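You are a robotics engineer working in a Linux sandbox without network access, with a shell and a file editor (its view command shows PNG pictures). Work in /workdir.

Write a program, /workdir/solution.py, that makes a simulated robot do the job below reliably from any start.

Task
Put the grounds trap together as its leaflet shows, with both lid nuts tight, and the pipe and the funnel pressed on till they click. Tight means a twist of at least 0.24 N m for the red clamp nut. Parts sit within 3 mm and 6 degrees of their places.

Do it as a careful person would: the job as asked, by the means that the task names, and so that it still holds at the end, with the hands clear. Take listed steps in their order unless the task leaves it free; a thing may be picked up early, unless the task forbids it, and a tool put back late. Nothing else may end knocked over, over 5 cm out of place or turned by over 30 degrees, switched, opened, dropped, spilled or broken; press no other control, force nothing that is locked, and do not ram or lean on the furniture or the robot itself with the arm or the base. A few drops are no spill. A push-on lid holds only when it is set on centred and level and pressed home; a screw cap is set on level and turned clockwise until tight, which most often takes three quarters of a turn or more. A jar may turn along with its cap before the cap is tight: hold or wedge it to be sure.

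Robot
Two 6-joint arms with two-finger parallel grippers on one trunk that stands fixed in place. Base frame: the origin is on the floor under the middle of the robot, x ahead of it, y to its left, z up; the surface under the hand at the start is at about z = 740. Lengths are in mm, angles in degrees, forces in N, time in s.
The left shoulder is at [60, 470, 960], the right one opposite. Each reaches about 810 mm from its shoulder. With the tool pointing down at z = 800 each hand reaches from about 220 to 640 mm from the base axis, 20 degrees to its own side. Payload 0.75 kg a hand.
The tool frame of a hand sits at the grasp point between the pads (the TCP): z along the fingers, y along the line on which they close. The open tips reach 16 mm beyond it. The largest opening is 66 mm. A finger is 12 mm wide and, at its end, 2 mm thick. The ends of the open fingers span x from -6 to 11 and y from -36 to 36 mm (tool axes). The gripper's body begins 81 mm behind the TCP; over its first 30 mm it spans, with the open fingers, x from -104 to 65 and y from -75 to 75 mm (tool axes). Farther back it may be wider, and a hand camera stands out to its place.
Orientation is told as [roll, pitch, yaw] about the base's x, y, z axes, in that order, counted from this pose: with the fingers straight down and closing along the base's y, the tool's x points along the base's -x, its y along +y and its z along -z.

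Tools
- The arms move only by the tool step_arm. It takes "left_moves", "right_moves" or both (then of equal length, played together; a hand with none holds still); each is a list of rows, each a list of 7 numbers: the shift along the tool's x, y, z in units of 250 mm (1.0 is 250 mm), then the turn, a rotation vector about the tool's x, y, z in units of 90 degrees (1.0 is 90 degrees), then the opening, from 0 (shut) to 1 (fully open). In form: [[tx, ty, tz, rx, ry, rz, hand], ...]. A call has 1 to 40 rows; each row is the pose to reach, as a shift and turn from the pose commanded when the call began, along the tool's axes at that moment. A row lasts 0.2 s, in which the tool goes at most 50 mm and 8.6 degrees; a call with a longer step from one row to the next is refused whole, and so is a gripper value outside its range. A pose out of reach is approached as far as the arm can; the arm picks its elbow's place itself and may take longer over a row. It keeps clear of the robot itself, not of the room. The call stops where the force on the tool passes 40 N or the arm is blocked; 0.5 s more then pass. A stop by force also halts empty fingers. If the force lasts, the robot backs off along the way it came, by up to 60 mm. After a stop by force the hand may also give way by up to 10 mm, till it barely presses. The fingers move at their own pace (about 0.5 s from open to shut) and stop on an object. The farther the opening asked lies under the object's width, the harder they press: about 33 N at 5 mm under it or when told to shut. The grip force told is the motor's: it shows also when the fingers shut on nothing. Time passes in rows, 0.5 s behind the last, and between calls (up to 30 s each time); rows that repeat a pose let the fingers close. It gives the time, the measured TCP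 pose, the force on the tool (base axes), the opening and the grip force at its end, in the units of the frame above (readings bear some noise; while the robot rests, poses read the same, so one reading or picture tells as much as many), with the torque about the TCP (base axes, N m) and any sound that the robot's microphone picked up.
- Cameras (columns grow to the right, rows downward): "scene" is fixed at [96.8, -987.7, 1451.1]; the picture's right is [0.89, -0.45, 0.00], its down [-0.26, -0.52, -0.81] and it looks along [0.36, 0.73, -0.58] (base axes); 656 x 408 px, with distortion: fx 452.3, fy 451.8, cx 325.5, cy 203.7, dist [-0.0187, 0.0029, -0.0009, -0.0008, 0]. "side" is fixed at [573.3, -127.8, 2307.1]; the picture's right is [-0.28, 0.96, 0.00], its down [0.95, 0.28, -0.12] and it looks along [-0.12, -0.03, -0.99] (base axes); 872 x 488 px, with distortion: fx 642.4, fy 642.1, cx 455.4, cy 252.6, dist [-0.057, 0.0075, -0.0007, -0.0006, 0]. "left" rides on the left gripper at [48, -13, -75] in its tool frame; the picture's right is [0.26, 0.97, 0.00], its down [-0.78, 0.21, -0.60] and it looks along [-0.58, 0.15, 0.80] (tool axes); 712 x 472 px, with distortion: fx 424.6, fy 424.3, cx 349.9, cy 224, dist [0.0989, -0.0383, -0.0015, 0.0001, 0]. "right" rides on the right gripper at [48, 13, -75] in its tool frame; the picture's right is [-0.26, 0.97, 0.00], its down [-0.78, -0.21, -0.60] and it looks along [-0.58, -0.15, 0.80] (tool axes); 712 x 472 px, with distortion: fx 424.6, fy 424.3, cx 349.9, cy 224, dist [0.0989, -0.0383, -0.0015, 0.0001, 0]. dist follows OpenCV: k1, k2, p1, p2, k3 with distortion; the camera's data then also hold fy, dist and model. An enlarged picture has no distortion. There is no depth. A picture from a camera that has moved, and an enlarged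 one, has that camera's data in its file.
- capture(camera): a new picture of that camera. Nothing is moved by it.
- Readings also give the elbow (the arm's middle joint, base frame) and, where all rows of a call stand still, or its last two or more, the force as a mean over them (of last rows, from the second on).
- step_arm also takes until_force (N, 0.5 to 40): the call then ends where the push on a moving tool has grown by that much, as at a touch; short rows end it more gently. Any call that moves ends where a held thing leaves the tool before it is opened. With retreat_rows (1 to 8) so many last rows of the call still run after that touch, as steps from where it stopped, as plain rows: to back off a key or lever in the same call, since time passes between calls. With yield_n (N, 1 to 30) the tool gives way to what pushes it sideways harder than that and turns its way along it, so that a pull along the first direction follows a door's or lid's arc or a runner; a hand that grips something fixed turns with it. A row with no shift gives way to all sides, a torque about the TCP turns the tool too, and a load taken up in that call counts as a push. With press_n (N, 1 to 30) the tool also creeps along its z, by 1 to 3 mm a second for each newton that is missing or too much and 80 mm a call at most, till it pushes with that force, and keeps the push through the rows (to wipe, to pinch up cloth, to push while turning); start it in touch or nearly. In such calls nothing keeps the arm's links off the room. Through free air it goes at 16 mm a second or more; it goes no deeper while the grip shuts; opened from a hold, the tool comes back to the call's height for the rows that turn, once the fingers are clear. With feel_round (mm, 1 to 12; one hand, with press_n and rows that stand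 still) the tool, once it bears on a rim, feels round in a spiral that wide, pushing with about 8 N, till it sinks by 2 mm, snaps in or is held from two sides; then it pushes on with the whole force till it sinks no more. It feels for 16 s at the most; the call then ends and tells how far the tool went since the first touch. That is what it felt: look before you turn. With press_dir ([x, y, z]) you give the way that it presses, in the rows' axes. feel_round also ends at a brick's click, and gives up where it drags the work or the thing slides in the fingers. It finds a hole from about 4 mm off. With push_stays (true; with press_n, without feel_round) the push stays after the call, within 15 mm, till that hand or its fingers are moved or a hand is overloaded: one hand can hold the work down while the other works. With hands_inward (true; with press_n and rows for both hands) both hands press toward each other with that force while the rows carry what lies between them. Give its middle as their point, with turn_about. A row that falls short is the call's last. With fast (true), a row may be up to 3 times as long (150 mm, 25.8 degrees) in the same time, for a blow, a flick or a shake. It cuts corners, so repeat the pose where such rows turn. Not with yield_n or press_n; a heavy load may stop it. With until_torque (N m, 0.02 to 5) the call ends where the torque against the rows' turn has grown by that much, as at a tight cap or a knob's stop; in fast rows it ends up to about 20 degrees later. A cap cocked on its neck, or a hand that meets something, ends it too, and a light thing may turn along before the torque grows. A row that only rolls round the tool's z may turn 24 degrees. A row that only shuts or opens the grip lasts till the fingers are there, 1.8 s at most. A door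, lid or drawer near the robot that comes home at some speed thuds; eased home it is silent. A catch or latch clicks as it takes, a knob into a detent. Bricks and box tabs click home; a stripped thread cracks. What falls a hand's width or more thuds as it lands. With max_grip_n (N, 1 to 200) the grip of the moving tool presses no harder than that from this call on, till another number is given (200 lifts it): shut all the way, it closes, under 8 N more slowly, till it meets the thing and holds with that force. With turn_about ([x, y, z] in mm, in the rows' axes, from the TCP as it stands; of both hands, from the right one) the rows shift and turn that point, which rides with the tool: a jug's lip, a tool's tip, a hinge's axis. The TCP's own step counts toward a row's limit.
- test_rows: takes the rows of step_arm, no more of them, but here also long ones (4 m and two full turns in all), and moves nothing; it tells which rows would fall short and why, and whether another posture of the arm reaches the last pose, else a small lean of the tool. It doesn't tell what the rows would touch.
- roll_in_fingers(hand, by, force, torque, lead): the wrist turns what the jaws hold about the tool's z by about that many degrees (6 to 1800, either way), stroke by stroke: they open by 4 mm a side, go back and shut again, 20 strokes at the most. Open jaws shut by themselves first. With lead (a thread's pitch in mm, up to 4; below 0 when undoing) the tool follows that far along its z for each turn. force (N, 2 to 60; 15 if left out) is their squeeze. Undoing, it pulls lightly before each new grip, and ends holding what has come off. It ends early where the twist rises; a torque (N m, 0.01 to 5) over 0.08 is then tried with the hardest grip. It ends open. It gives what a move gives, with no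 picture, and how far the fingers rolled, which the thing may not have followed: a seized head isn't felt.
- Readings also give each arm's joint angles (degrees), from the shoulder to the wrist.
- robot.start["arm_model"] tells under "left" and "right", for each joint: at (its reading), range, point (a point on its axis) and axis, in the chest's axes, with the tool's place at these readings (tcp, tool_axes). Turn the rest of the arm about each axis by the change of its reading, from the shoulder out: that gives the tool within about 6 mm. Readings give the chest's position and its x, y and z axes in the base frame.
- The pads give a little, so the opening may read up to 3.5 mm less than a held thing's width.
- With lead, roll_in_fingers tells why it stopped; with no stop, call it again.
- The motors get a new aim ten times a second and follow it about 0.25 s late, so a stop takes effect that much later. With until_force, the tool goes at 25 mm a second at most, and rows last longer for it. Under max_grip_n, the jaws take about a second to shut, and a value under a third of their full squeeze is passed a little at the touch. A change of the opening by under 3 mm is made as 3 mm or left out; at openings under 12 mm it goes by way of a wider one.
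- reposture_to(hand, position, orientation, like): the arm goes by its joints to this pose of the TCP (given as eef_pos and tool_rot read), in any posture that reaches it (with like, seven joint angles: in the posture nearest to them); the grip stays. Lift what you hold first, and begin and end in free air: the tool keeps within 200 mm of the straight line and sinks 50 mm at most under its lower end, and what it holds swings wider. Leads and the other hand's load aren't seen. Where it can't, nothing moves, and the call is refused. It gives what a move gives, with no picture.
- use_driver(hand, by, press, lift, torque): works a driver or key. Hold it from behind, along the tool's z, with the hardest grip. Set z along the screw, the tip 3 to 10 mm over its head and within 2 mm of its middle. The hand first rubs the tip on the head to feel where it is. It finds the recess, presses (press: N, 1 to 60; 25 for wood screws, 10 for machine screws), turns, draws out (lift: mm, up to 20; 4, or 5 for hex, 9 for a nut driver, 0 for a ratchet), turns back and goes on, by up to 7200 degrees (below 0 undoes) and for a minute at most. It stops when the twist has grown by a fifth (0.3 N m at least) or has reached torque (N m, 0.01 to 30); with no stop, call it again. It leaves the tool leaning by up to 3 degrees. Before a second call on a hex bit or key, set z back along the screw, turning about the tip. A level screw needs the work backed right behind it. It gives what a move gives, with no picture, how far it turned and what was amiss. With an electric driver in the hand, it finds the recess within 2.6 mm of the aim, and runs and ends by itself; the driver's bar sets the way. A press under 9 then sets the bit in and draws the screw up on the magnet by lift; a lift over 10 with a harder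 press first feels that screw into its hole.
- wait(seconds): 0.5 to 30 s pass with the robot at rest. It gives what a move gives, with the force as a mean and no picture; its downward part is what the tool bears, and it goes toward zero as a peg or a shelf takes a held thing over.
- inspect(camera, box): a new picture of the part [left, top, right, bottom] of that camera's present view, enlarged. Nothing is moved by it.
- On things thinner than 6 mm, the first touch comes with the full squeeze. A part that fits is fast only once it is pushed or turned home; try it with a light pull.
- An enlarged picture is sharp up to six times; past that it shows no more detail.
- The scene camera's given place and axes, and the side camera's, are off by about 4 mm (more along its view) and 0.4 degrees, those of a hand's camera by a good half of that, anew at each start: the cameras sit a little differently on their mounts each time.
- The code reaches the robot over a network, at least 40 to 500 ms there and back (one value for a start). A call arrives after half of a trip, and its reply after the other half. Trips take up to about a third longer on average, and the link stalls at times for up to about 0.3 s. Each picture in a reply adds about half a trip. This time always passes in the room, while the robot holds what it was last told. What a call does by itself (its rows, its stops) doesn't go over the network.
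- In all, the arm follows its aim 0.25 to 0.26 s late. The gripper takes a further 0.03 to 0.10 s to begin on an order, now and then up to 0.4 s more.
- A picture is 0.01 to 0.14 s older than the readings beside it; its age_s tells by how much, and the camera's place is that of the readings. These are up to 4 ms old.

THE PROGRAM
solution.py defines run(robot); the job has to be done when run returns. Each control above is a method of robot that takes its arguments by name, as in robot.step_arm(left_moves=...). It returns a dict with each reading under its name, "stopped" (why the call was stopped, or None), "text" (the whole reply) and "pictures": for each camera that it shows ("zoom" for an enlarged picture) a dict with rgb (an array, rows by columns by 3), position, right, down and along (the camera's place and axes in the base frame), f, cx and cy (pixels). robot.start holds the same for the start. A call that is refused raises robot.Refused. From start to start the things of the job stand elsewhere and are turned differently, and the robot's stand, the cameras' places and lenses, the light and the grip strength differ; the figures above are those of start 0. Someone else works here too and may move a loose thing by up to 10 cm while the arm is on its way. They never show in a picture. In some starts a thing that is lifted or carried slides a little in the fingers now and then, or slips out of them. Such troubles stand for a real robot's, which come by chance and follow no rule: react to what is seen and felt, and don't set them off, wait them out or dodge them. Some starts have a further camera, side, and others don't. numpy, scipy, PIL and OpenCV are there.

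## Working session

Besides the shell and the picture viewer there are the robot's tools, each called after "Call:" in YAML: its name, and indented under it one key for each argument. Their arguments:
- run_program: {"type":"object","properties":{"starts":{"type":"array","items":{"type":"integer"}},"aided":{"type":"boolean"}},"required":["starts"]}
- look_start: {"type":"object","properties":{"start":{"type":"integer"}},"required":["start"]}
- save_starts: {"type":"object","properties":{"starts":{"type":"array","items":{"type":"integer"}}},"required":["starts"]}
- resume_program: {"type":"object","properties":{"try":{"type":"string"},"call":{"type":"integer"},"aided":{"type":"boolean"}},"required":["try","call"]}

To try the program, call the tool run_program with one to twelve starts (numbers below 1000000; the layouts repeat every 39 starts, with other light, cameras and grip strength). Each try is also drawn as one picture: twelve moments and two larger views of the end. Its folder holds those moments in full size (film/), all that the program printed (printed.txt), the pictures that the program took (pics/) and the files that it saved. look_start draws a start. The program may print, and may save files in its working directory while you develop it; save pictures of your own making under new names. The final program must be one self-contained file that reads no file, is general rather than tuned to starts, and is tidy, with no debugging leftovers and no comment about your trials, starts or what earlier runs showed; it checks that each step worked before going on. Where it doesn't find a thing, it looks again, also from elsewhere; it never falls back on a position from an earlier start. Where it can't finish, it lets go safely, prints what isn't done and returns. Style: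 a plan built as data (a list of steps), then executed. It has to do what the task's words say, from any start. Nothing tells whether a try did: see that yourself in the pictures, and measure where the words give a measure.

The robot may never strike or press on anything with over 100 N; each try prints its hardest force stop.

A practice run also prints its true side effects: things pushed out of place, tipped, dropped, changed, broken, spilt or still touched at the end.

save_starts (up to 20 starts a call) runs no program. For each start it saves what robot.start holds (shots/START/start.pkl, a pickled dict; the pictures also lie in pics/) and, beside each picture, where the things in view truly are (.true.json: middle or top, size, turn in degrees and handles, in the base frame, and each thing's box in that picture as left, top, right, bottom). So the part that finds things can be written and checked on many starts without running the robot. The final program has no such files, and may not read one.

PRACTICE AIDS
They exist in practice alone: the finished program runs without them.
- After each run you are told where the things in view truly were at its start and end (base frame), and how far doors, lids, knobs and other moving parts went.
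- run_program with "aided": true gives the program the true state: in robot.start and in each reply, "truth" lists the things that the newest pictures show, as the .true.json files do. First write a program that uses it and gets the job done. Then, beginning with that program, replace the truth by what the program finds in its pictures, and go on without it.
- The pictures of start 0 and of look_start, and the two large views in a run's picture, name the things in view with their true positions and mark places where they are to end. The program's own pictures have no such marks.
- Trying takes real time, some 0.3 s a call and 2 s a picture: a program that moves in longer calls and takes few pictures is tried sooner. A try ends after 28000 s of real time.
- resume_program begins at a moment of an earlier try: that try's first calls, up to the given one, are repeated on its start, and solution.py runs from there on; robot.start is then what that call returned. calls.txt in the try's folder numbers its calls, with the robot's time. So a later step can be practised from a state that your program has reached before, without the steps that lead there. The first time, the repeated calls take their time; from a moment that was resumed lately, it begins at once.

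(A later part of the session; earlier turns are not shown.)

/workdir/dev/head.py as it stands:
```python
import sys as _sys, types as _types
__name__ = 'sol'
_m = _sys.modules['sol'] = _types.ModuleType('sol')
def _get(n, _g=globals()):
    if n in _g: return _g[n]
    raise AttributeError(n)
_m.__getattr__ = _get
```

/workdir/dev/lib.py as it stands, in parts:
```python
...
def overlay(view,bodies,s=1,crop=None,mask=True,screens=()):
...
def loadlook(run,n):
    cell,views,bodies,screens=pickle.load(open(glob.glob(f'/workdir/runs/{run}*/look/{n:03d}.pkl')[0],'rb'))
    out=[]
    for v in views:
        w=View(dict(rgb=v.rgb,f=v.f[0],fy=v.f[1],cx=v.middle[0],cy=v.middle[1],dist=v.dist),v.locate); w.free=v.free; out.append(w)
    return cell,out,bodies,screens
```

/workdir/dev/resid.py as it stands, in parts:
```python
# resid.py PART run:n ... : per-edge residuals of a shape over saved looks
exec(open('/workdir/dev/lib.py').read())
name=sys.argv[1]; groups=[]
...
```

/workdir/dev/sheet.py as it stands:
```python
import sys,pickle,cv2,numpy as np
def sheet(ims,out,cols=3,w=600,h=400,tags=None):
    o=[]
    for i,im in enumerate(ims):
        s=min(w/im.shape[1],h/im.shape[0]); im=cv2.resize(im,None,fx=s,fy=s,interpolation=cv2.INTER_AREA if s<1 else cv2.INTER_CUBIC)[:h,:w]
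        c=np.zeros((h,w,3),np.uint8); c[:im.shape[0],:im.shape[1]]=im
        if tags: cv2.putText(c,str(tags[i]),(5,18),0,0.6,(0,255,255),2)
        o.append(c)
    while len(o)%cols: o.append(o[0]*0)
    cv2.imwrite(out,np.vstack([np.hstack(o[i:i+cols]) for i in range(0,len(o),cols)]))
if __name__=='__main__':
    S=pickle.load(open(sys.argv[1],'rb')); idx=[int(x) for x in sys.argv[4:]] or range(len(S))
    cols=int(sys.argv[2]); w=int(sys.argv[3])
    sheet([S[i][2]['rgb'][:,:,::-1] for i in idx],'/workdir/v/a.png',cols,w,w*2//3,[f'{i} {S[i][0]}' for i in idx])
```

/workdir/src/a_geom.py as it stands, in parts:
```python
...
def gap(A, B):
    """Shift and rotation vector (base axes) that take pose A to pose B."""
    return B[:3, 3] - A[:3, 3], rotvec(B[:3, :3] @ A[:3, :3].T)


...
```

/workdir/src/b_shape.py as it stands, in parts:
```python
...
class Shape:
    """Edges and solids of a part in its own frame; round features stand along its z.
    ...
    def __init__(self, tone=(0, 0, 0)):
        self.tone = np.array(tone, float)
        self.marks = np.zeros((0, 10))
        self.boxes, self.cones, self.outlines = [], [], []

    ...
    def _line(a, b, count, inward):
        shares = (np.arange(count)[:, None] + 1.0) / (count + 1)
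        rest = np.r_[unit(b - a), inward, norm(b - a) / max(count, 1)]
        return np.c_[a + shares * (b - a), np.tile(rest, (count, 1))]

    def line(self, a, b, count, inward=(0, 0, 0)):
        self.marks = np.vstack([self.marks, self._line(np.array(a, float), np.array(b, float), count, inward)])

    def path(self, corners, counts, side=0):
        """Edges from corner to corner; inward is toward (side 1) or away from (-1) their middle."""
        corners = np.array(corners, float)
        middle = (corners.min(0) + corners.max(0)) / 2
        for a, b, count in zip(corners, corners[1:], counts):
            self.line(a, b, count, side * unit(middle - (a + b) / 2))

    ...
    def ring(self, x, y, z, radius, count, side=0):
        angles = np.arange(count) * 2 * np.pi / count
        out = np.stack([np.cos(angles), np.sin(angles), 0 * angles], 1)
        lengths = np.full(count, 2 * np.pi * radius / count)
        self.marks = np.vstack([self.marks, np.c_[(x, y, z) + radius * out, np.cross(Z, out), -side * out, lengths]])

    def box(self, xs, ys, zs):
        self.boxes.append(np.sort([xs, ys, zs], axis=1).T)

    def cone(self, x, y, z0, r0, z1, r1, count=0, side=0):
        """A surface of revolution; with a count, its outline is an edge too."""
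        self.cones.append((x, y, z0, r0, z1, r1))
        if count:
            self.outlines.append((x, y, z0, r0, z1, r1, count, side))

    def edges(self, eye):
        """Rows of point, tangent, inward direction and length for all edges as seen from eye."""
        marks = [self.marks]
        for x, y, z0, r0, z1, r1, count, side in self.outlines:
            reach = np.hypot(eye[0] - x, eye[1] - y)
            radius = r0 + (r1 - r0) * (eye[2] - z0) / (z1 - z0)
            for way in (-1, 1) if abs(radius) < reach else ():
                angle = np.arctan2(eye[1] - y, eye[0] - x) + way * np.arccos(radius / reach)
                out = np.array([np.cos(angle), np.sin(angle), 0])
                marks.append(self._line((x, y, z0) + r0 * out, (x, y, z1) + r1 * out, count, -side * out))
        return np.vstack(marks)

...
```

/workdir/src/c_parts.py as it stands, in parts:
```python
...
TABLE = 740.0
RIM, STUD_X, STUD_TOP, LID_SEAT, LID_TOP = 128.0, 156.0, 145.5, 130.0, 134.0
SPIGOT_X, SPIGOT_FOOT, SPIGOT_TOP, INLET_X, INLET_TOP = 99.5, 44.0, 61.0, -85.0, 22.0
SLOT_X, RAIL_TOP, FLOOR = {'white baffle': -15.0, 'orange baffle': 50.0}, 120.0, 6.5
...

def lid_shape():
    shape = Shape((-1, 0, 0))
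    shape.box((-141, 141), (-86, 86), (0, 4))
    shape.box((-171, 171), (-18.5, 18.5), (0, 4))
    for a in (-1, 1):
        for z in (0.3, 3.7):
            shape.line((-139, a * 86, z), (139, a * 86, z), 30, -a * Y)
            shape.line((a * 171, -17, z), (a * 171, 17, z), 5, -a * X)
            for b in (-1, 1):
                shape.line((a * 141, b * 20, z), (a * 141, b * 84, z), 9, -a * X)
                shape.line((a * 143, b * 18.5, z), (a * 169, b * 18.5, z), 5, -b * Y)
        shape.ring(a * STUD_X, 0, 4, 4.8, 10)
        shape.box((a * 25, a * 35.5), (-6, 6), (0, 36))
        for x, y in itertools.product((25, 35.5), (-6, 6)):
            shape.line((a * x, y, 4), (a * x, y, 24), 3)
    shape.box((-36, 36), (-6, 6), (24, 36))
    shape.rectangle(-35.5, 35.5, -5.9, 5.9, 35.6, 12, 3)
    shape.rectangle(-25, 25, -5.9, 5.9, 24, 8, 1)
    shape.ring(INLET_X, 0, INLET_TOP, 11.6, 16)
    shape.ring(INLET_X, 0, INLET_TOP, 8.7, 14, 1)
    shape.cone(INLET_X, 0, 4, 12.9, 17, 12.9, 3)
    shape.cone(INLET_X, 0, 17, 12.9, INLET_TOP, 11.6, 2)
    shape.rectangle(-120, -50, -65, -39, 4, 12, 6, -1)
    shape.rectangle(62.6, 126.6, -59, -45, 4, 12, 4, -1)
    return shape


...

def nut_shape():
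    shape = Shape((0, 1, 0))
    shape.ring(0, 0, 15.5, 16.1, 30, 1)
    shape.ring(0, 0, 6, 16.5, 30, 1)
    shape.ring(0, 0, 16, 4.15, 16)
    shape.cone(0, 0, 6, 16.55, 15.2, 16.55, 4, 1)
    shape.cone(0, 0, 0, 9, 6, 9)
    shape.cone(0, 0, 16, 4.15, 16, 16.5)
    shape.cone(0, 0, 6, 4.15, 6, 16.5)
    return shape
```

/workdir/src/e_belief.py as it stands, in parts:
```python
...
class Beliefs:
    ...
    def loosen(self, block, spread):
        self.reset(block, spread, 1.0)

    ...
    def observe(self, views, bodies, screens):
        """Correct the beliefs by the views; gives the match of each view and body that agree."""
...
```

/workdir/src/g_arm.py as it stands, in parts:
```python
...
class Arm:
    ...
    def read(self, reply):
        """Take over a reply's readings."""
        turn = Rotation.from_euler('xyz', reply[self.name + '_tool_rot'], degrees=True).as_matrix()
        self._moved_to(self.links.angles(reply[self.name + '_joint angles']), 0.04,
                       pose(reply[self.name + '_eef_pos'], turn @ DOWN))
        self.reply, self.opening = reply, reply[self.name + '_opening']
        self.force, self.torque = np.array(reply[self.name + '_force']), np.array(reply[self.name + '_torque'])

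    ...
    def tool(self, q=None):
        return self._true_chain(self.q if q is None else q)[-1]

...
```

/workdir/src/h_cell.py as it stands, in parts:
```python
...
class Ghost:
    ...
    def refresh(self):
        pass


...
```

View /workdir/v/a.png

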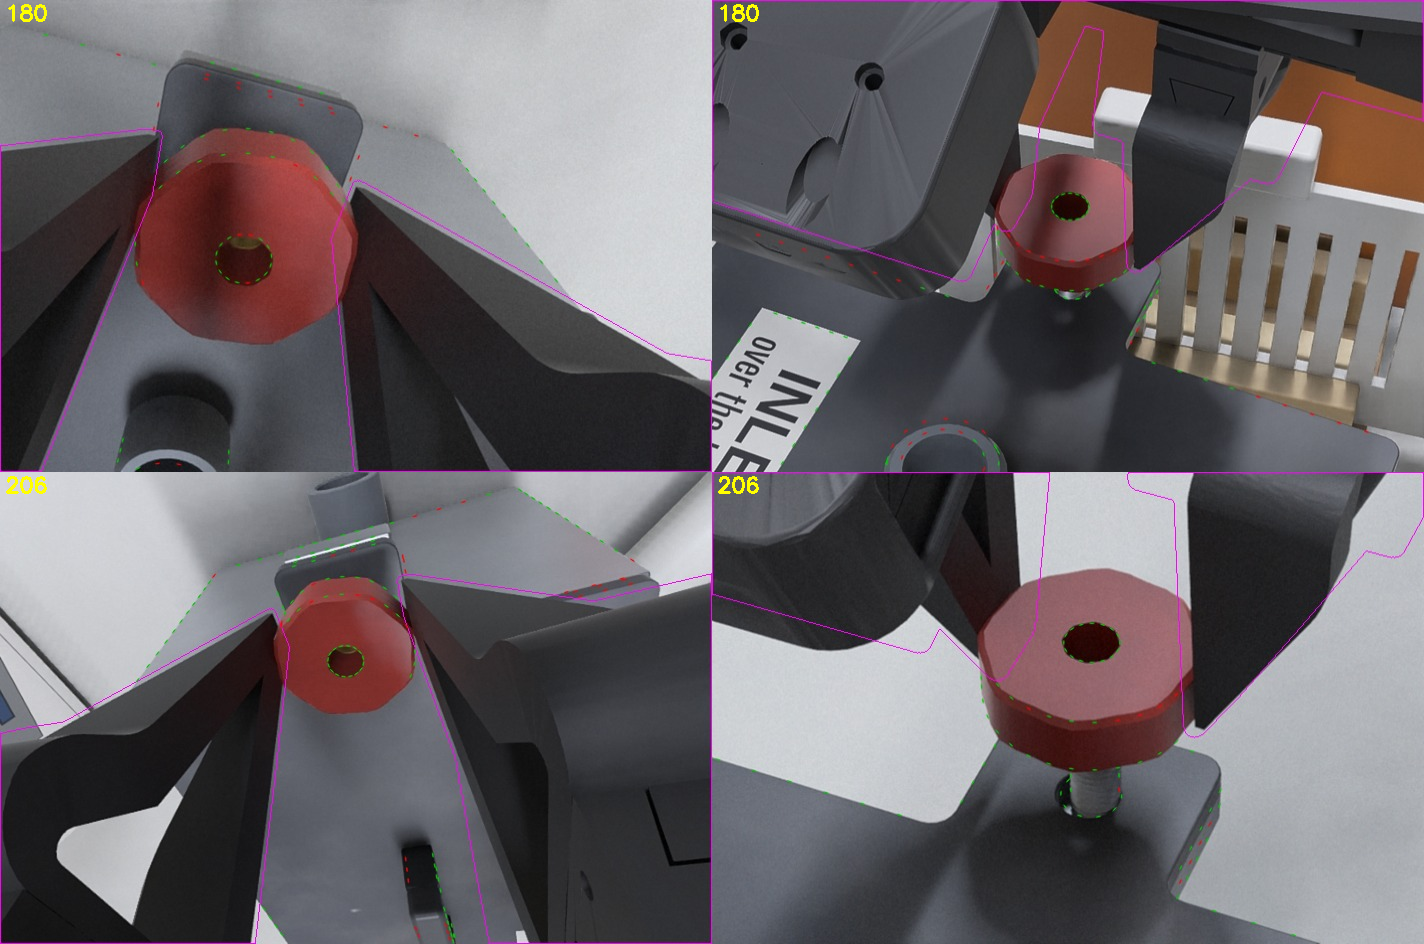

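```bash
cd /workdir && cat dev/resid.py; python3 - <<'E'
exec(open('dev/lib.py').read())
cell,views,bodies,screens=loadlook('032',177)
for b in cell.parts.values():
    if 'nut' in b.name: pass
for v in views: v.refresh()
for b in bodies: b.refresh()
ims=[overlay(v,bodies,screens=screens) for v in views]
cell.beliefs.loosen(cell.tank,[2,2,0,0,0,.5]); a=cell.arms['left']; cell.beliefs.loosen(a.wobble,[1.5]*3+[.3]*3)
T0=a.tool(); t0=cell.tank.T.copy()
m=cell.beliefs.observe(views,bodies,screens)
print({(views.index(v),b.name):round(x,2) for (v,b),x in m.items()}, gap(T0,a.tool()), gap(t0,cell.tank.T))
ims+=[overlay(v,bodies,screens=screens) for v in views]
cv2.imwrite('v/a.png',np.vstack([np.hstack(ims[:2]),np.hstack(ims[2:])]))
E
```

```text
# resid.py PART run:n ... : per-edge residuals of a shape over saved looks
exec(open('/workdir/dev/lib.py').read())
name=sys.argv[1]; groups=[]
_l,_r=Shape.line,Shape.ring
def L(s,a,b,c,inward=(0,0,0)): n=len(s.marks); _l(s,a,b,c,inward); s.__dict__.setdefault('g',[]).append(('line',np.array(a,float),np.array(b,float),n,len(s.marks)))
def R(s,x,y,z,r,c,side=0): n=len(s.marks); _r(s,x,y,z,r,c,side); s.__dict__.setdefault('g',[]).append(('ring',np.array([x,y,z]),r,n,len(s.marks)))
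Shape.line,Shape.ring=L,R
fresh=kit(Beliefs()); shape=fresh[name].shape; data=[]; ims=[]; tags=[]
for spec in sys.argv[2:]:
    run,ns=spec.split(':')
    for n in (map(int,ns.split(',')) if ns else sorted(int(f[-7:-4]) for f in glob.glob(f'/workdir/runs/{run}*/look/*.pkl'))):
        cell,views,bodies,screens=loadlook(run,n); p=cell.parts[name]
        if p not in bodies: continue
        for k,q in cell.parts.items(): q.shape=fresh[k].shape
        cell.beliefs.loosen(p,[.5]*6)
        m=cell.beliefs.observe(views,bodies,screens)
        for v in views:
            if (v,p) not in m: continue
            t=Trace(v,p,screens); t.search(2.5); ways,odds=t.odds(0.6); k=odds.argmax(1); i=np.arange(len(k))
            mv=np.einsum('ni,nij->nj',t.normals,t.flow()[:,:,:3])@p.T[:3,:3]; sc=np.linalg.norm(mv,axis=1)
            d=np.linalg.norm(t.points[:,None]-shape.marks[None,:,:3],axis=2)
            for j in i:
                if d[j].min()<1e-6: data.append((d[j].argmin(),*(mv[j]/sc[j]),ways[j,k[j]]/sc[j],odds[j,k[j]],sc[j]))
            px=np.clip(v.project(p.corners()),0,(v.width,v.height)); ims.append(overlay(v,[p],2,(*px.min(0).astype(int),*px.max(0).astype(int)),screens=screens)); tags.append('%s/%d %.2f'%(run,n,m[v,p]))
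D=np.array(data); print(len(ims),'views',tags)
for kind,a,b,i,j in shape.g:
    s=D[(D[:,0]>=i)&(D[:,0]<j)]
    if len(s)<12: continue
    hit=s[:,5]>0.3; h=s[hit]
    if kind=='ring':
        out=unit(shape.marks[h[:,0].astype(int),:3]-a); A=np.c_[(h[:,1:4]*out).sum(1),h[:,3]]
    else: A=h[:,1:4]
    w=np.minimum(h[:,6],3)/3
    x=np.linalg.solve((A.T*w)@A+1.0*np.eye(A.shape[1]),(A.T*w)@h[:,4]) if len(h) else np.zeros(2)
    if hit.mean()<0.4 or np.abs(x).max()>0.45: print(kind,a,b,'n',len(s),'hit %.2f'%hit.mean(),'move',x)
if ims: sheet(ims[:6],'/workdir/v/a.png',3,530,400,tags)
{(0, 'tank'): 0.68, (1, 'lid'): 0.64, (0, 'lid'): 0.53, (0, 'first nut'): 0.74} (array([-0.78,  0.96,  1.71]), array([0.04, 0.05, 0.19])) (array([ 0.35, -0.66, -0.02]), array([-0.02, -0.  , -0.  ]))
```

View /workdir/v/a.png

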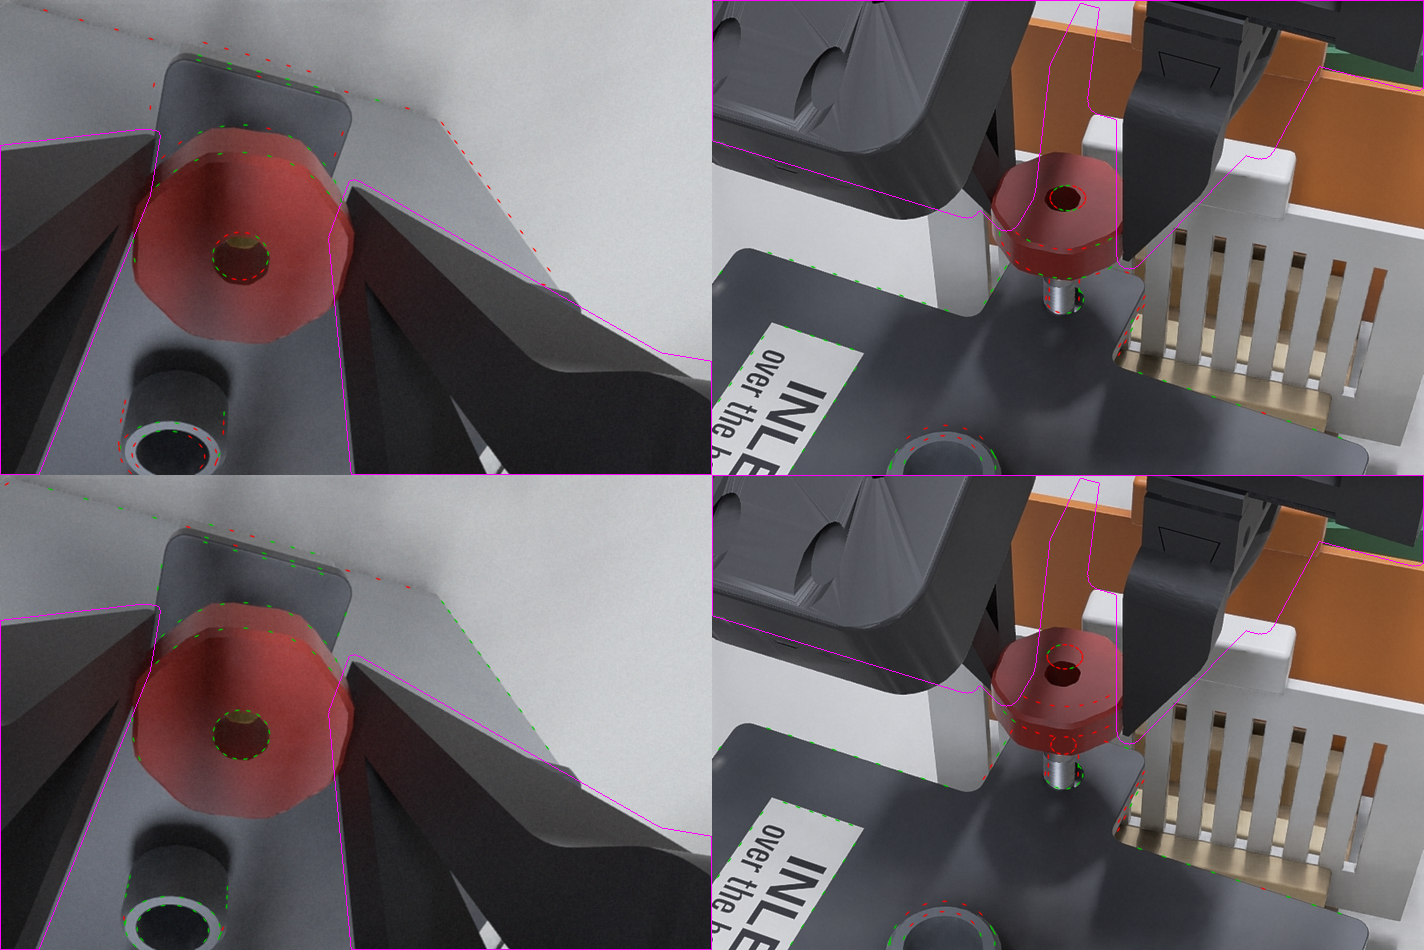

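```bash
cd /workdir && python3 - <<'E'
s=open('src/c_parts.py').read()
s=s[:s.index('def nut_shape')]+'''def nut_shape():
    shape = Shape((0, 1, 0))
    shape.ring(0, 0, 15.6, 16.0, 30, 1)
    shape.ring(0, 0, 6, 16.5, 30, 1)
    shape.ring(0, 0, 16, 4.15, 16)
    shape.cone(0, 0, 6, 16.55, 15, 16.55, 4, 1)
    shape.cone(0, 0, 0, 8, 6, 8)
    shape.cone(0, 0, 15.5, 4.3, 15.5, 15.8)
    return shape
'''
open('src/c_parts.py','w').write(s)
E
sed -i 's/if hit.mean()<0.4 or np.abs(x).max()>0.45:/if "all" in os.environ.get("A","") or hit.mean()<0.4 or np.abs(x).max()>0.45:/; s/^name=sys.argv/import os\nname=sys.argv/' dev/resid.py
python3 dev/resid.py lid 032:60,71,73,152,164,177,180,203,206 029:326,369,382,387 031:61,77; A=all python3 dev/resid.py "second nut" 032:193,203,206;  A=all python3 dev/resid.py "first nut" 032:167,177,180 029:382,387
```

```text
28 views ['032/60 0.82', '032/71 0.73', '032/71 0.45', '032/73 0.72', '032/73 0.45', '032/152 0.81', '032/152 0.53', '032/164 0.56', '032/164 0.78', '032/177 0.61', '032/177 0.66', '032/180 0.53', '032/203 0.57', '032/203 0.70', '032/206 0.63', '032/206 0.70', '029/326 0.67', '029/326 0.54', '029/369 0.59', '029/369 0.62', '029/382 0.78', '029/382 0.74', '029/387 0.73', '029/387 0.77', '031/61 0.75', '031/61 0.46', '031/77 0.57', '031/77 0.71']
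line [-143.    18.5    0.3] [-169.    18.5    0.3] n 19 hit 1.00 move [ 0.   -0.47  0.59]
line [-139.   -86.     3.7] [139.  -86.    3.7] n 266 hit 0.37 move [-0.   -1.04 -1.58]
line [-171.   -17.     3.7] [-171.    17.     3.7] n 14 hit 0.93 move [-0.8 -0.  -0.4]
line [-143.   -18.5    3.7] [-169.   -18.5    3.7] n 28 hit 1.00 move [-0.    0.64 -0.14]
line [-25.   6.   4.] [-25.   6.  24.] n 21 hit 1.00 move [-0.24  0.54  0.  ]
line [143.  -18.5   3.7] [169.  -18.5   3.7] n 38 hit 0.89 move [-0.    0.13 -1.66]
line [35.5  6.   4. ] [35.5  6.  24. ] n 26 hit 1.00 move [0.06 0.74 0.  ]
line [-35.5  -5.9  35.6] [35.5 -5.9 35.6] n 129 hit 0.94 move [ 0.   -0.46 -0.22]
line [-25.   -5.9  24. ] [25.  -5.9 24. ] n 61 hit 1.00 move [-0.    0.17 -1.66]
ring [-85.   0.  22.] 11.6 n 183 hit 0.99 move [-0.49 -0.54]
ring [-85.   0.  22.] 8.7 n 158 hit 0.92 move [-0.3  -1.31]
line [-50. -39.   4.] [-120.  -39.    4.] n 128 hit 1.00 move [0.   0.29 0.61]
line [126.6 -45.    4. ] [ 62.6 -45.    4. ] n 82 hit 1.00 move [0.   0.26 0.51]
5 views ['032/193 0.61', '032/203 0.68', '032/203 0.68', '032/206 0.65', '032/206 0.74']
ring [ 0.   0.  15.6] 16.0 n 111 hit 0.99 move [ 0.11 -0.1 ]
ring [0 0 6] 16.5 n 59 hit 1.00 move [-0.23 -0.51]
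ring [ 0  0 16] 4.15 n 80 hit 1.00 move [-0.03  0.1 ]
9 views ['032/167 0.58', '032/177 0.70', '032/177 0.49', '032/180 0.67', '032/180 0.51', '029/382 0.68', '029/382 0.65', '029/387 0.59', '029/387 0.59']
ring [ 0.   0.  15.6] 16.0 n 173 hit 0.96 move [ 0.34 -0.18]
ring [0 0 6] 16.5 n 95 hit 0.98 move [-0.  -0.5]
ring [ 0  0 16] 4.15 n 138 hit 0.99 move [ 0.04 -0.08]
```

View /workdir/v/a.png

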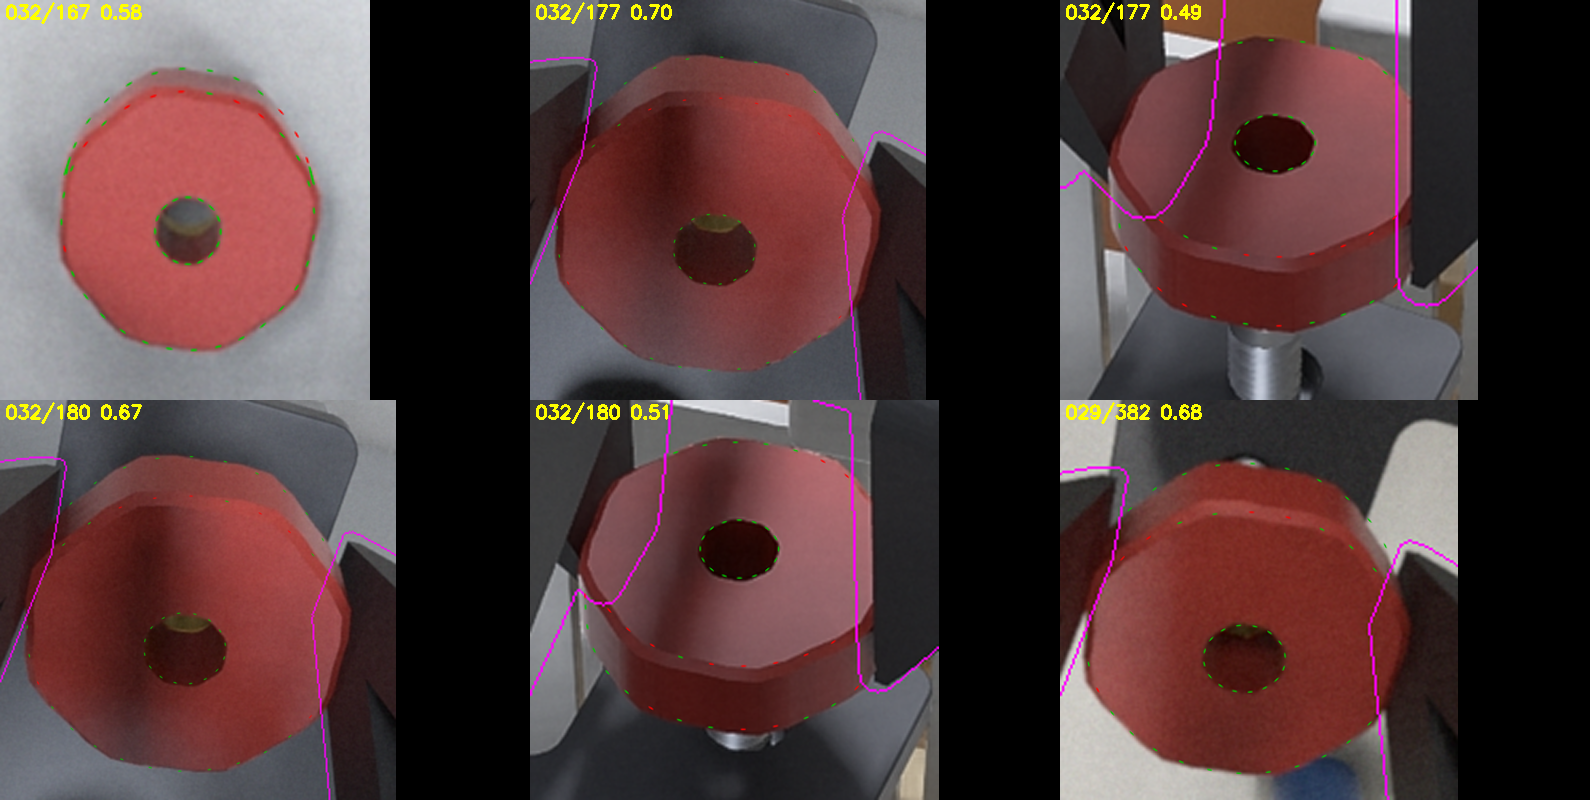

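```bash
cd /workdir && python3 - <<'E'
def sub(f,a,b):
    s=open(f).read(); assert a in s,(f,a); open(f,'w').write(s.replace(a,b))
f='src/c_parts.py'
sub(f,'128.0, 156.0, 145.5, 130.0, 134.0','128.0, 156.0, 146.0, 130.0, 135.0')
sub(f,'-85.0, 22.0','-85.0, 21.0')
sub(f,'shape.ring(0, 0, 15.6, 16.0, 30, 1)\n    shape.ring(0, 0, 6, 16.5, 30, 1)','shape.ring(0, 0, 15.5, 16.2, 30, 1)\n    shape.ring(0, 0, 5.5, 16.4, 30, 1)')
sub(f,'shape.cone(0, 0, 6, 16.55, 15, 16.55, 4, 1)\n    shape.cone(0, 0, 0, 8, 6, 8)\n    shape.cone(0, 0, 15.5, 4.3, 15.5, 15.8)','shape.cone(0, 0, 5.7, 16.55, 15, 16.55, 4, 1)\n    shape.cone(0, 0, 0, 8, 5.7, 8)\n    shape.cone(0, 0, 15.4, 4.3, 15.4, 15.9)')
sub(f,'''    shape.box((-141, 141), (-86, 86), (0, 4))
    shape.box((-171, 171), (-18.5, 18.5), (0, 4))''','''    shape.box((-141, 141), (-86, 86), (0, 4.6))
    shape.box((-171, 171), (-18.5, 18.5), (0, 4.6))''')
sub(f,'for z in (0.3, 3.7):','for z in (0.4, 4.5):')
sub(f,'shape.ring(a * STUD_X, 0, 4, 4.8, 10)','shape.ring(a * STUD_X, 0, 5, 5.0, 10)')
sub(f,'shape.line((a * x, y, 4), (a * x, y, 24), 3)','shape.line((a * x, y, 5), (a * x, y, 23), 3)')
sub(f,'INLET_TOP, 11.6, 16)','INLET_TOP, 11.2, 16)')
sub(f,'INLET_TOP, 8.7, 14, 1)','INLET_TOP, 8.5, 14, 1)')
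sub(f,'shape.cone(INLET_X, 0, 4, 12.9, 17, 12.9, 3)\n    shape.cone(INLET_X, 0, 17, 12.9, INLET_TOP, 11.6, 2)','shape.cone(INLET_X, 0, 5, 12.9, 16, 12.9, 3)\n    shape.cone(INLET_X, 0, 16, 12.9, INLET_TOP, 11.2, 2)')
sub(f,'-65, -39, 4, 12','-65, -39, 5, 12')
sub(f,'-59, -45, 4, 12','-59, -45, 5, 12')
E
A=all python3 dev/resid.py lid 032:60,71,73,152,164,177,180,203,206 029:326,369,382,387 031:61,77 | cut -c1-420
```

```text
29 views ['032/60 0.82', '032/71 0.74', '032/71 0.59', '032/73 0.72', '032/73 0.59', '032/152 0.78', '032/152 0.60', '032/164 0.68', '032/164 0.80', '032/177 0.54', '032/177 0.78', '032/180 0.54', '032/180 0.62', '032/203 0.62', '032/203 0.72', '032/206 0.60', '032/206 0.74', '029/326 0.65', '029/326 0.59', '029/369 0.67', '029/369 0.71', '029/382 0.80', '029/382 0.83', '029/387 0.75', '029/387 0.85', '031/61 0.70', 
line [-139.   -86.     0.4] [139.  -86.    0.4] n 191 hit 0.59 move [ 0.   -0.16  0.12]
line [-143.    18.5    0.4] [-169.    18.5    0.4] n 19 hit 1.00 move [ 0.   -0.31  0.08]
line [-139.   -86.     4.5] [139.  -86.    4.5] n 266 hit 0.34 move [-0.   -1.02 -1.57]
line [-171.   -17.     4.5] [-171.    17.     4.5] n 19 hit 1.00 move [-0.72 -0.   -0.38]
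line [-141.   -20.     4.5] [-141.   -84.     4.5] n 68 hit 0.93 move [ 0.02  0.   -0.07]
line [-143.   -18.5    4.5] [-169.   -18.5    4.5] n 30 hit 1.00 move [-0.    0.61 -0.04]
line [-141.    20.     4.5] [-141.    84.     4.5] n 75 hit 0.96 move [-0.15  0.   -0.05]
line [-143.    18.5    4.5] [-169.    18.5    4.5] n 34 hit 1.00 move [ 0.   -0.22 -0.04]
ring [-156.    0.    5.] 5.0 n 36 hit 0.97 move [0.03 0.03]
line [-25.  -6.   5.] [-25.  -6.  23.] n 32 hit 1.00 move [-0.09 -0.14 -0.  ]
line [-25.   6.   5.] [-25.   6.  23.] n 21 hit 1.00 move [-0.21  0.56 -0.  ]
line [-35.5  -6.    5. ] [-35.5  -6.   23. ] n 43 hit 0.98 move [-0.16 -0.44  0.  ]
line [143.  -18.5   0.4] [169.  -18.5   0.4] n 22 hit 1.00 move [-0.   -0.29  0.36]
line [143.   18.5   0.4] [169.   18.5   0.4] n 15 hit 1.00 move [-0.   -0.17  0.  ]
line [-139.    86.     4.5] [139.   86.    4.5] n 234 hit 0.91 move [-0.    0.09 -0.09]
line [171.  -17.    4.5] [171.   17.    4.5] n 44 hit 0.95 move [0.11 0.   0.12]
line [141.  -20.    4.5] [141.  -84.    4.5] n 51 hit 1.00 move [ 0.08  0.   -0.1 ]
line [143.  -18.5   4.5] [169.  -18.5   4.5] n 39 hit 0.87 move [ 0.    0.19 -1.56]
line [141.   20.    4.5] [141.   84.    4.5] n 85 hit 0.96 move [ 0.04 -0.   -0.06]
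line [143.   18.5   4.5] [169.   18.5   4.5] n 46 hit 0.91 move [ 0.   -0.18 -0.08]
ring [156.   0.   5.] 5.0 n 59 hit 0.97 move [-0.04 -0.07]
line [25. -6.  5.] [25. -6. 23.] n 33 hit 0.85 move [-0.04 -0.    0.  ]
line [25.  6.  5.] [25.  6. 23.] n 14 hit 1.00 move [ 0.22 -0.02 -0.  ]
line [35.5 -6.   5. ] [35.5 -6.  23. ] n 33 hit 1.00 move [ 0.04 -0.38  0.  ]
line [35.5  6.   5. ] [35.5  6.  23. ] n 26 hit 1.00 move [0.01 0.71 0.  ]
line [-35.5  -5.9  35.6] [35.5 -5.9 35.6] n 132 hit 1.00 move [ 0.   -0.56 -0.98]
line [35.5  5.9 35.6] [-35.5   5.9  35.6] n 67 hit 1.00 move [-0.    0.17  0.02]
line [-25.   -5.9  24. ] [25.  -5.9 24. ] n 61 hit 1.00 move [-0.    0.19 -1.01]
line [25.   5.9 24. ] [-25.    5.9  24. ] n 32 hit 1.00 move [ 0.    0.32 -0.17]
ring [-85.   0.  21.] 11.2 n 189 hit 0.99 move [ 0.38 -0.07]
ring [-85.   0.  21.] 8.5 n 162 hit 0.99 move [-0.1  -0.03]
line [-120.  -65.    5.] [-50. -65.   5.] n 114 hit 1.00 move [-0.   -0.13 -0.15]
line [-50. -65.   5.] [-50. -39.   5.] n 50 hit 1.00 move [0.23 0.   0.07]
line [-50. -39.   5.] [-120.  -39.    5.] n 129 hit 1.00 move [0.   0.24 0.38]
line [-120.  -39.    5.] [-120.  -65.    5.] n 78 hit 1.00 move [-0.12 -0.    0.1 ]
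line [ 62.6 -59.    5. ] [126.6 -59.    5. ] n 70 hit 1.00 move [-0.   -0.22 -0.01]
line [126.6 -59.    5. ] [126.6 -45.    5. ] n 19 hit 1.00 move [0.38 0.   0.26]
line [126.6 -45.    5. ] [ 62.6 -45.    5. ] n 82 hit 1.00 move [0.   0.24 0.32]
line [ 62.6 -45.    5. ] [ 62.6 -59.    5. ] n 44 hit 1.00 move [ 0.16  0.   -0.03]
```

View /workdir/v/a.png

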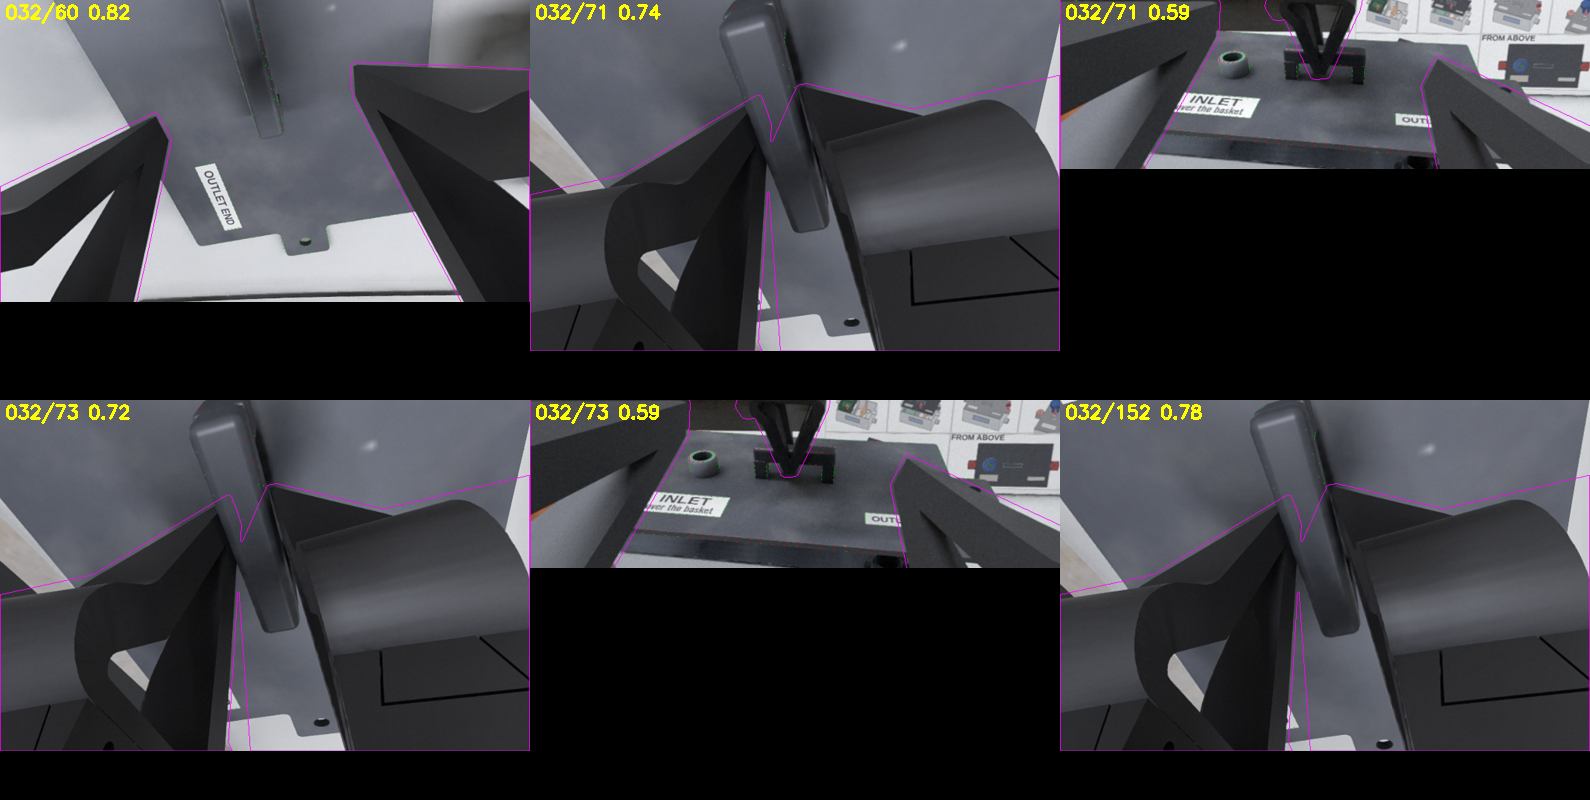

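```bash
cd /workdir && python3 - <<'E'
def sub(f,a,b):
    s=open(f).read(); assert a in s,(f,a); open(f,'w').write(s.replace(a,b))
f='src/b_shape.py'
sub(f,'self.boxes, self.cones, self.outlines = [], [], []','self.boxes, self.cones, self.outlines, self.brows = [], [], [], []')
sub(f,'''    def path(self''','''    def brow(self, a, b, count, inward):
        """A rounded edge, which shows only from its inward side."""
        self.brows.append(self._line(np.array(a, float), np.array(b, float), count, inward))

    def path(self''')
sub(f,'''        marks = [self.marks]
''','''        marks = [self.marks] + [brow for brow in self.brows if (eye - brow[0, :3]) @ brow[0, 6:9] > 0]
''')
s=open('src/c_parts.py').read()
a=s.index('def lid_shape'); b=s.index('    shape.ring(INLET_X, 0, INLET_TOP, 11.2')
s=s[:a]+'''def lid_shape():
    shape = Shape((-1, 0, 0))
    shape.box((-141, 141), (-86, 86), (0, 4.6))
    shape.box((-171, 171), (-18.4, 18.4), (0, 4.6))
    shape.box((-36, 36), (-6.3, 6.3), (23.5, 35.8))
    for a in (-1, 1):
        for edge, z in ((shape.line, 0.4), (shape.brow, 4.5)):
            edge((-139, a * 86, z), (139, a * 86, z), 30, -a * Y)
            edge((a * 171, -16, z), (a * 171, 16, z), 5, -a * X)
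            for b in (-1, 1):
                edge((a * 141, b * 21, z), (a * 141, b * 83, z), 9, -a * X)
                edge((a * 144, b * 18.4, z), (a * 168, b * 18.4, z), 5, -b * Y)
        shape.ring(a * STUD_X, 0, 5, 5, 10)
        shape.box((a * 25, a * 35.5), (-6.3, 6.3), (0, 35.8))
        for x, y in itertools.product((25, 35.5), (-6.4, 6.4)):
            shape.line((a * x, y, 5), (a * x, y, 23), 3)
        shape.brow((-35, a * 6.1, 35.7), (35, a * 6.1, 35.7), 12, -a * Y)
        shape.line((-25, a * 6.1, 23.3), (25, a * 6.1, 23.3), 8)
'''+s[b:]
s=s.replace('INLET_TOP, 11.2','INLET_TOP, 11.5').replace('-65, -39, 5,','-65.1, -38.7, 5,').replace('62.6, 126.6, -59, -45, 5','62.7, 127, -59.2, -44.7, 5')
open('src/c_parts.py','w').write(s)
E
python3 dev/resid.py lid 032:60,71,73,152,164,177,180,203,206 029:326,369,382,387 031:61,77 | cut -c1-520;  python3 dev/resid.py tank 032:21,24,28,71,73,164,177,203 029:29,32,35,40,43,45,179,231,261,284,326,369 031:21,24,28,33,36,38,61,77 | cut -c1-520
```

```text
29 views ['032/60 0.93', '032/71 0.87', '032/71 0.71', '032/73 0.88', '032/73 0.72', '032/152 0.85', '032/152 0.72', '032/164 0.83', '032/164 0.86', '032/177 0.67', '032/177 0.80', '032/180 0.74', '032/180 0.62', '032/203 0.76', '032/203 0.73', '032/206 0.75', '032/206 0.76', '029/326 0.75', '029/326 0.73', '029/369 0.84', '029/369 0.80', '029/382 0.79', '029/382 0.86', '029/387 0.77', '029/387 0.87', '031/61 0.83', '031/61 0.63', '031/77 0.78', '031/77 0.78']
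line [-25.   -6.4   5. ] [-25.   -6.4  23. ] n 32 hit 1.00 move [ 0.01 -0.52 -0.  ]
line [144.  -18.4   0.4] [168.  -18.4   0.4] n 22 hit 1.00 move [-0.    0.07  0.47]
30 views ['032/21 0.67', '032/24 0.64', '032/28 0.67', '032/71 0.46', '032/73 0.52', '032/164 0.76', '032/177 0.68', '032/203 0.87', '029/29 0.64', '029/32 0.57', '029/35 0.68', '029/40 0.67', '029/43 0.68', '029/45 0.65', '029/179 0.69', '029/231 0.62', '029/231 0.66', '029/261 0.57', '029/261 0.68', '029/284 0.63', '029/326 0.61', '029/369 0.69', '031/21 0.66', '031/24 0.63', '031/28 0.67', '031/33 0.64', '031/36 0.66', '031/38 0.68', '031/61 0.57', '031/77 0.67']
line [140. -85. 128.] [140.  85. 128.] n 253 hit 0.66 move [-0.15 -0.    0.46]
line [-140.   85.  128.] [-140.  -85.  128.] n 200 hit 0.74 move [0.22 0.   0.53]
line [-140.  -85.    1.] [140. -85.   1.] n 291 hit 1.00 move [-0.    0.84 -1.47]
line [-137.6  -82.7    6.5] [137.6 -82.7   6.5] n 58 hit 0.95 move [0.   0.43 0.55]
line [137.6 -82.7   6.5] [137.6  82.7   6.5] n 50 hit 1.00 move [-0.76 -0.   -0.01]
line [-62. -85.  49.] [ 62. -85.  49.] n 180 hit 1.00 move [ 0.   -0.01  0.77]
line [ 62. -85.  96.] [-62. -85.  96.] n 178 hit 1.00 move [-0.   -0.5   0.43]
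line [-140.   -15.4  118. ] [-171.   -15.4  118. ] n 33 hit 0.97 move [-0.    0.47 -0.38]
line [-171.   -15.4  118. ] [-171.    15.4  118. ] n 12 hit 1.00 move [0.86 0.   0.56]
ring [-156.    0.  146.] 3.1 n 110 hit 0.70 move [-0.17 -0.76]
line [-17.76 -74.6  120.  ] [-21.9 -74.6 120. ] n 40 hit 0.90 move [-0.   -0.55 -0.76]
line [-21.9 -74.6   6.5] [-21.9 -74.6 120. ] n 85 hit 0.89 move [ 0.52  0.04 -0.  ]
line [ 47.24 -82.7  120.  ] [ 47.24 -74.6  120.  ] n 42 hit 0.98 move [-0.02 -0.    0.48]
line [ 47.24 -74.6  120.  ] [ 43.1 -74.6 120. ] n 44 hit 0.95 move [-0.   -0.17 -0.48]
line [ 43.1 -74.6   6.5] [ 43.1 -74.6 120. ] n 75 hit 0.84 move [0.51 0.43 0.  ]
line [-12.24 -74.6  120.  ] [ -8.1 -74.6 120. ] n 42 hit 0.83 move [-0.   -0.46 -0.61]
line [ -8.1 -74.6   6.5] [ -8.1 -74.6 120. ] n 92 hit 1.00 move [-0.48 -0.37 -0.  ]
line [ 52.76 -74.6  120.  ] [ 56.9 -74.6 120. ] n 42 hit 1.00 move [-0.   -0.18 -0.61]
line [-137.6  -70.3   39.5] [-24.3 -70.3  39.5] n 97 hit 1.00 move [-0.    0.25 -0.7 ]
line [-24.3 -82.7  39.5] [-137.6  -82.7   39.5] n 61 hit 0.95 move [0.   1.08 0.63]
line [171.  -15.4 128. ] [171.   15.4 128. ] n 67 hit 0.69 move [-0.04  0.    0.62]
ring [156.   0. 146.] 3.1 n 101 hit 0.74 move [-0.19 -1.05]
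line [ 47.24  82.7  120.  ] [ 47.24  74.6  120.  ] n 45 hit 1.00 move [0.28 0.   0.52]
line [47.24 74.6   6.5 ] [ 47.24  74.6  120.  ] n 138 hit 1.00 move [-0.06 -0.51 -0.  ]
line [ 56.9  74.6 120. ] [ 56.9  82.7 120. ] n 48 hit 1.00 move [ 0.19 -0.    0.5 ]
line [-137.6   70.3   39.5] [-24.3  70.3  39.5] n 180 hit 0.97 move [-0.   -0.2  -1.26]
line [-24.3  82.7  39.5] [-137.6   82.7   39.5] n 105 hit 0.96 move [-0.   -0.31 -0.63]
ring [99.5  0.  61. ] 14.2 n 273 hit 0.79 move [ 0.2  -0.58]
```

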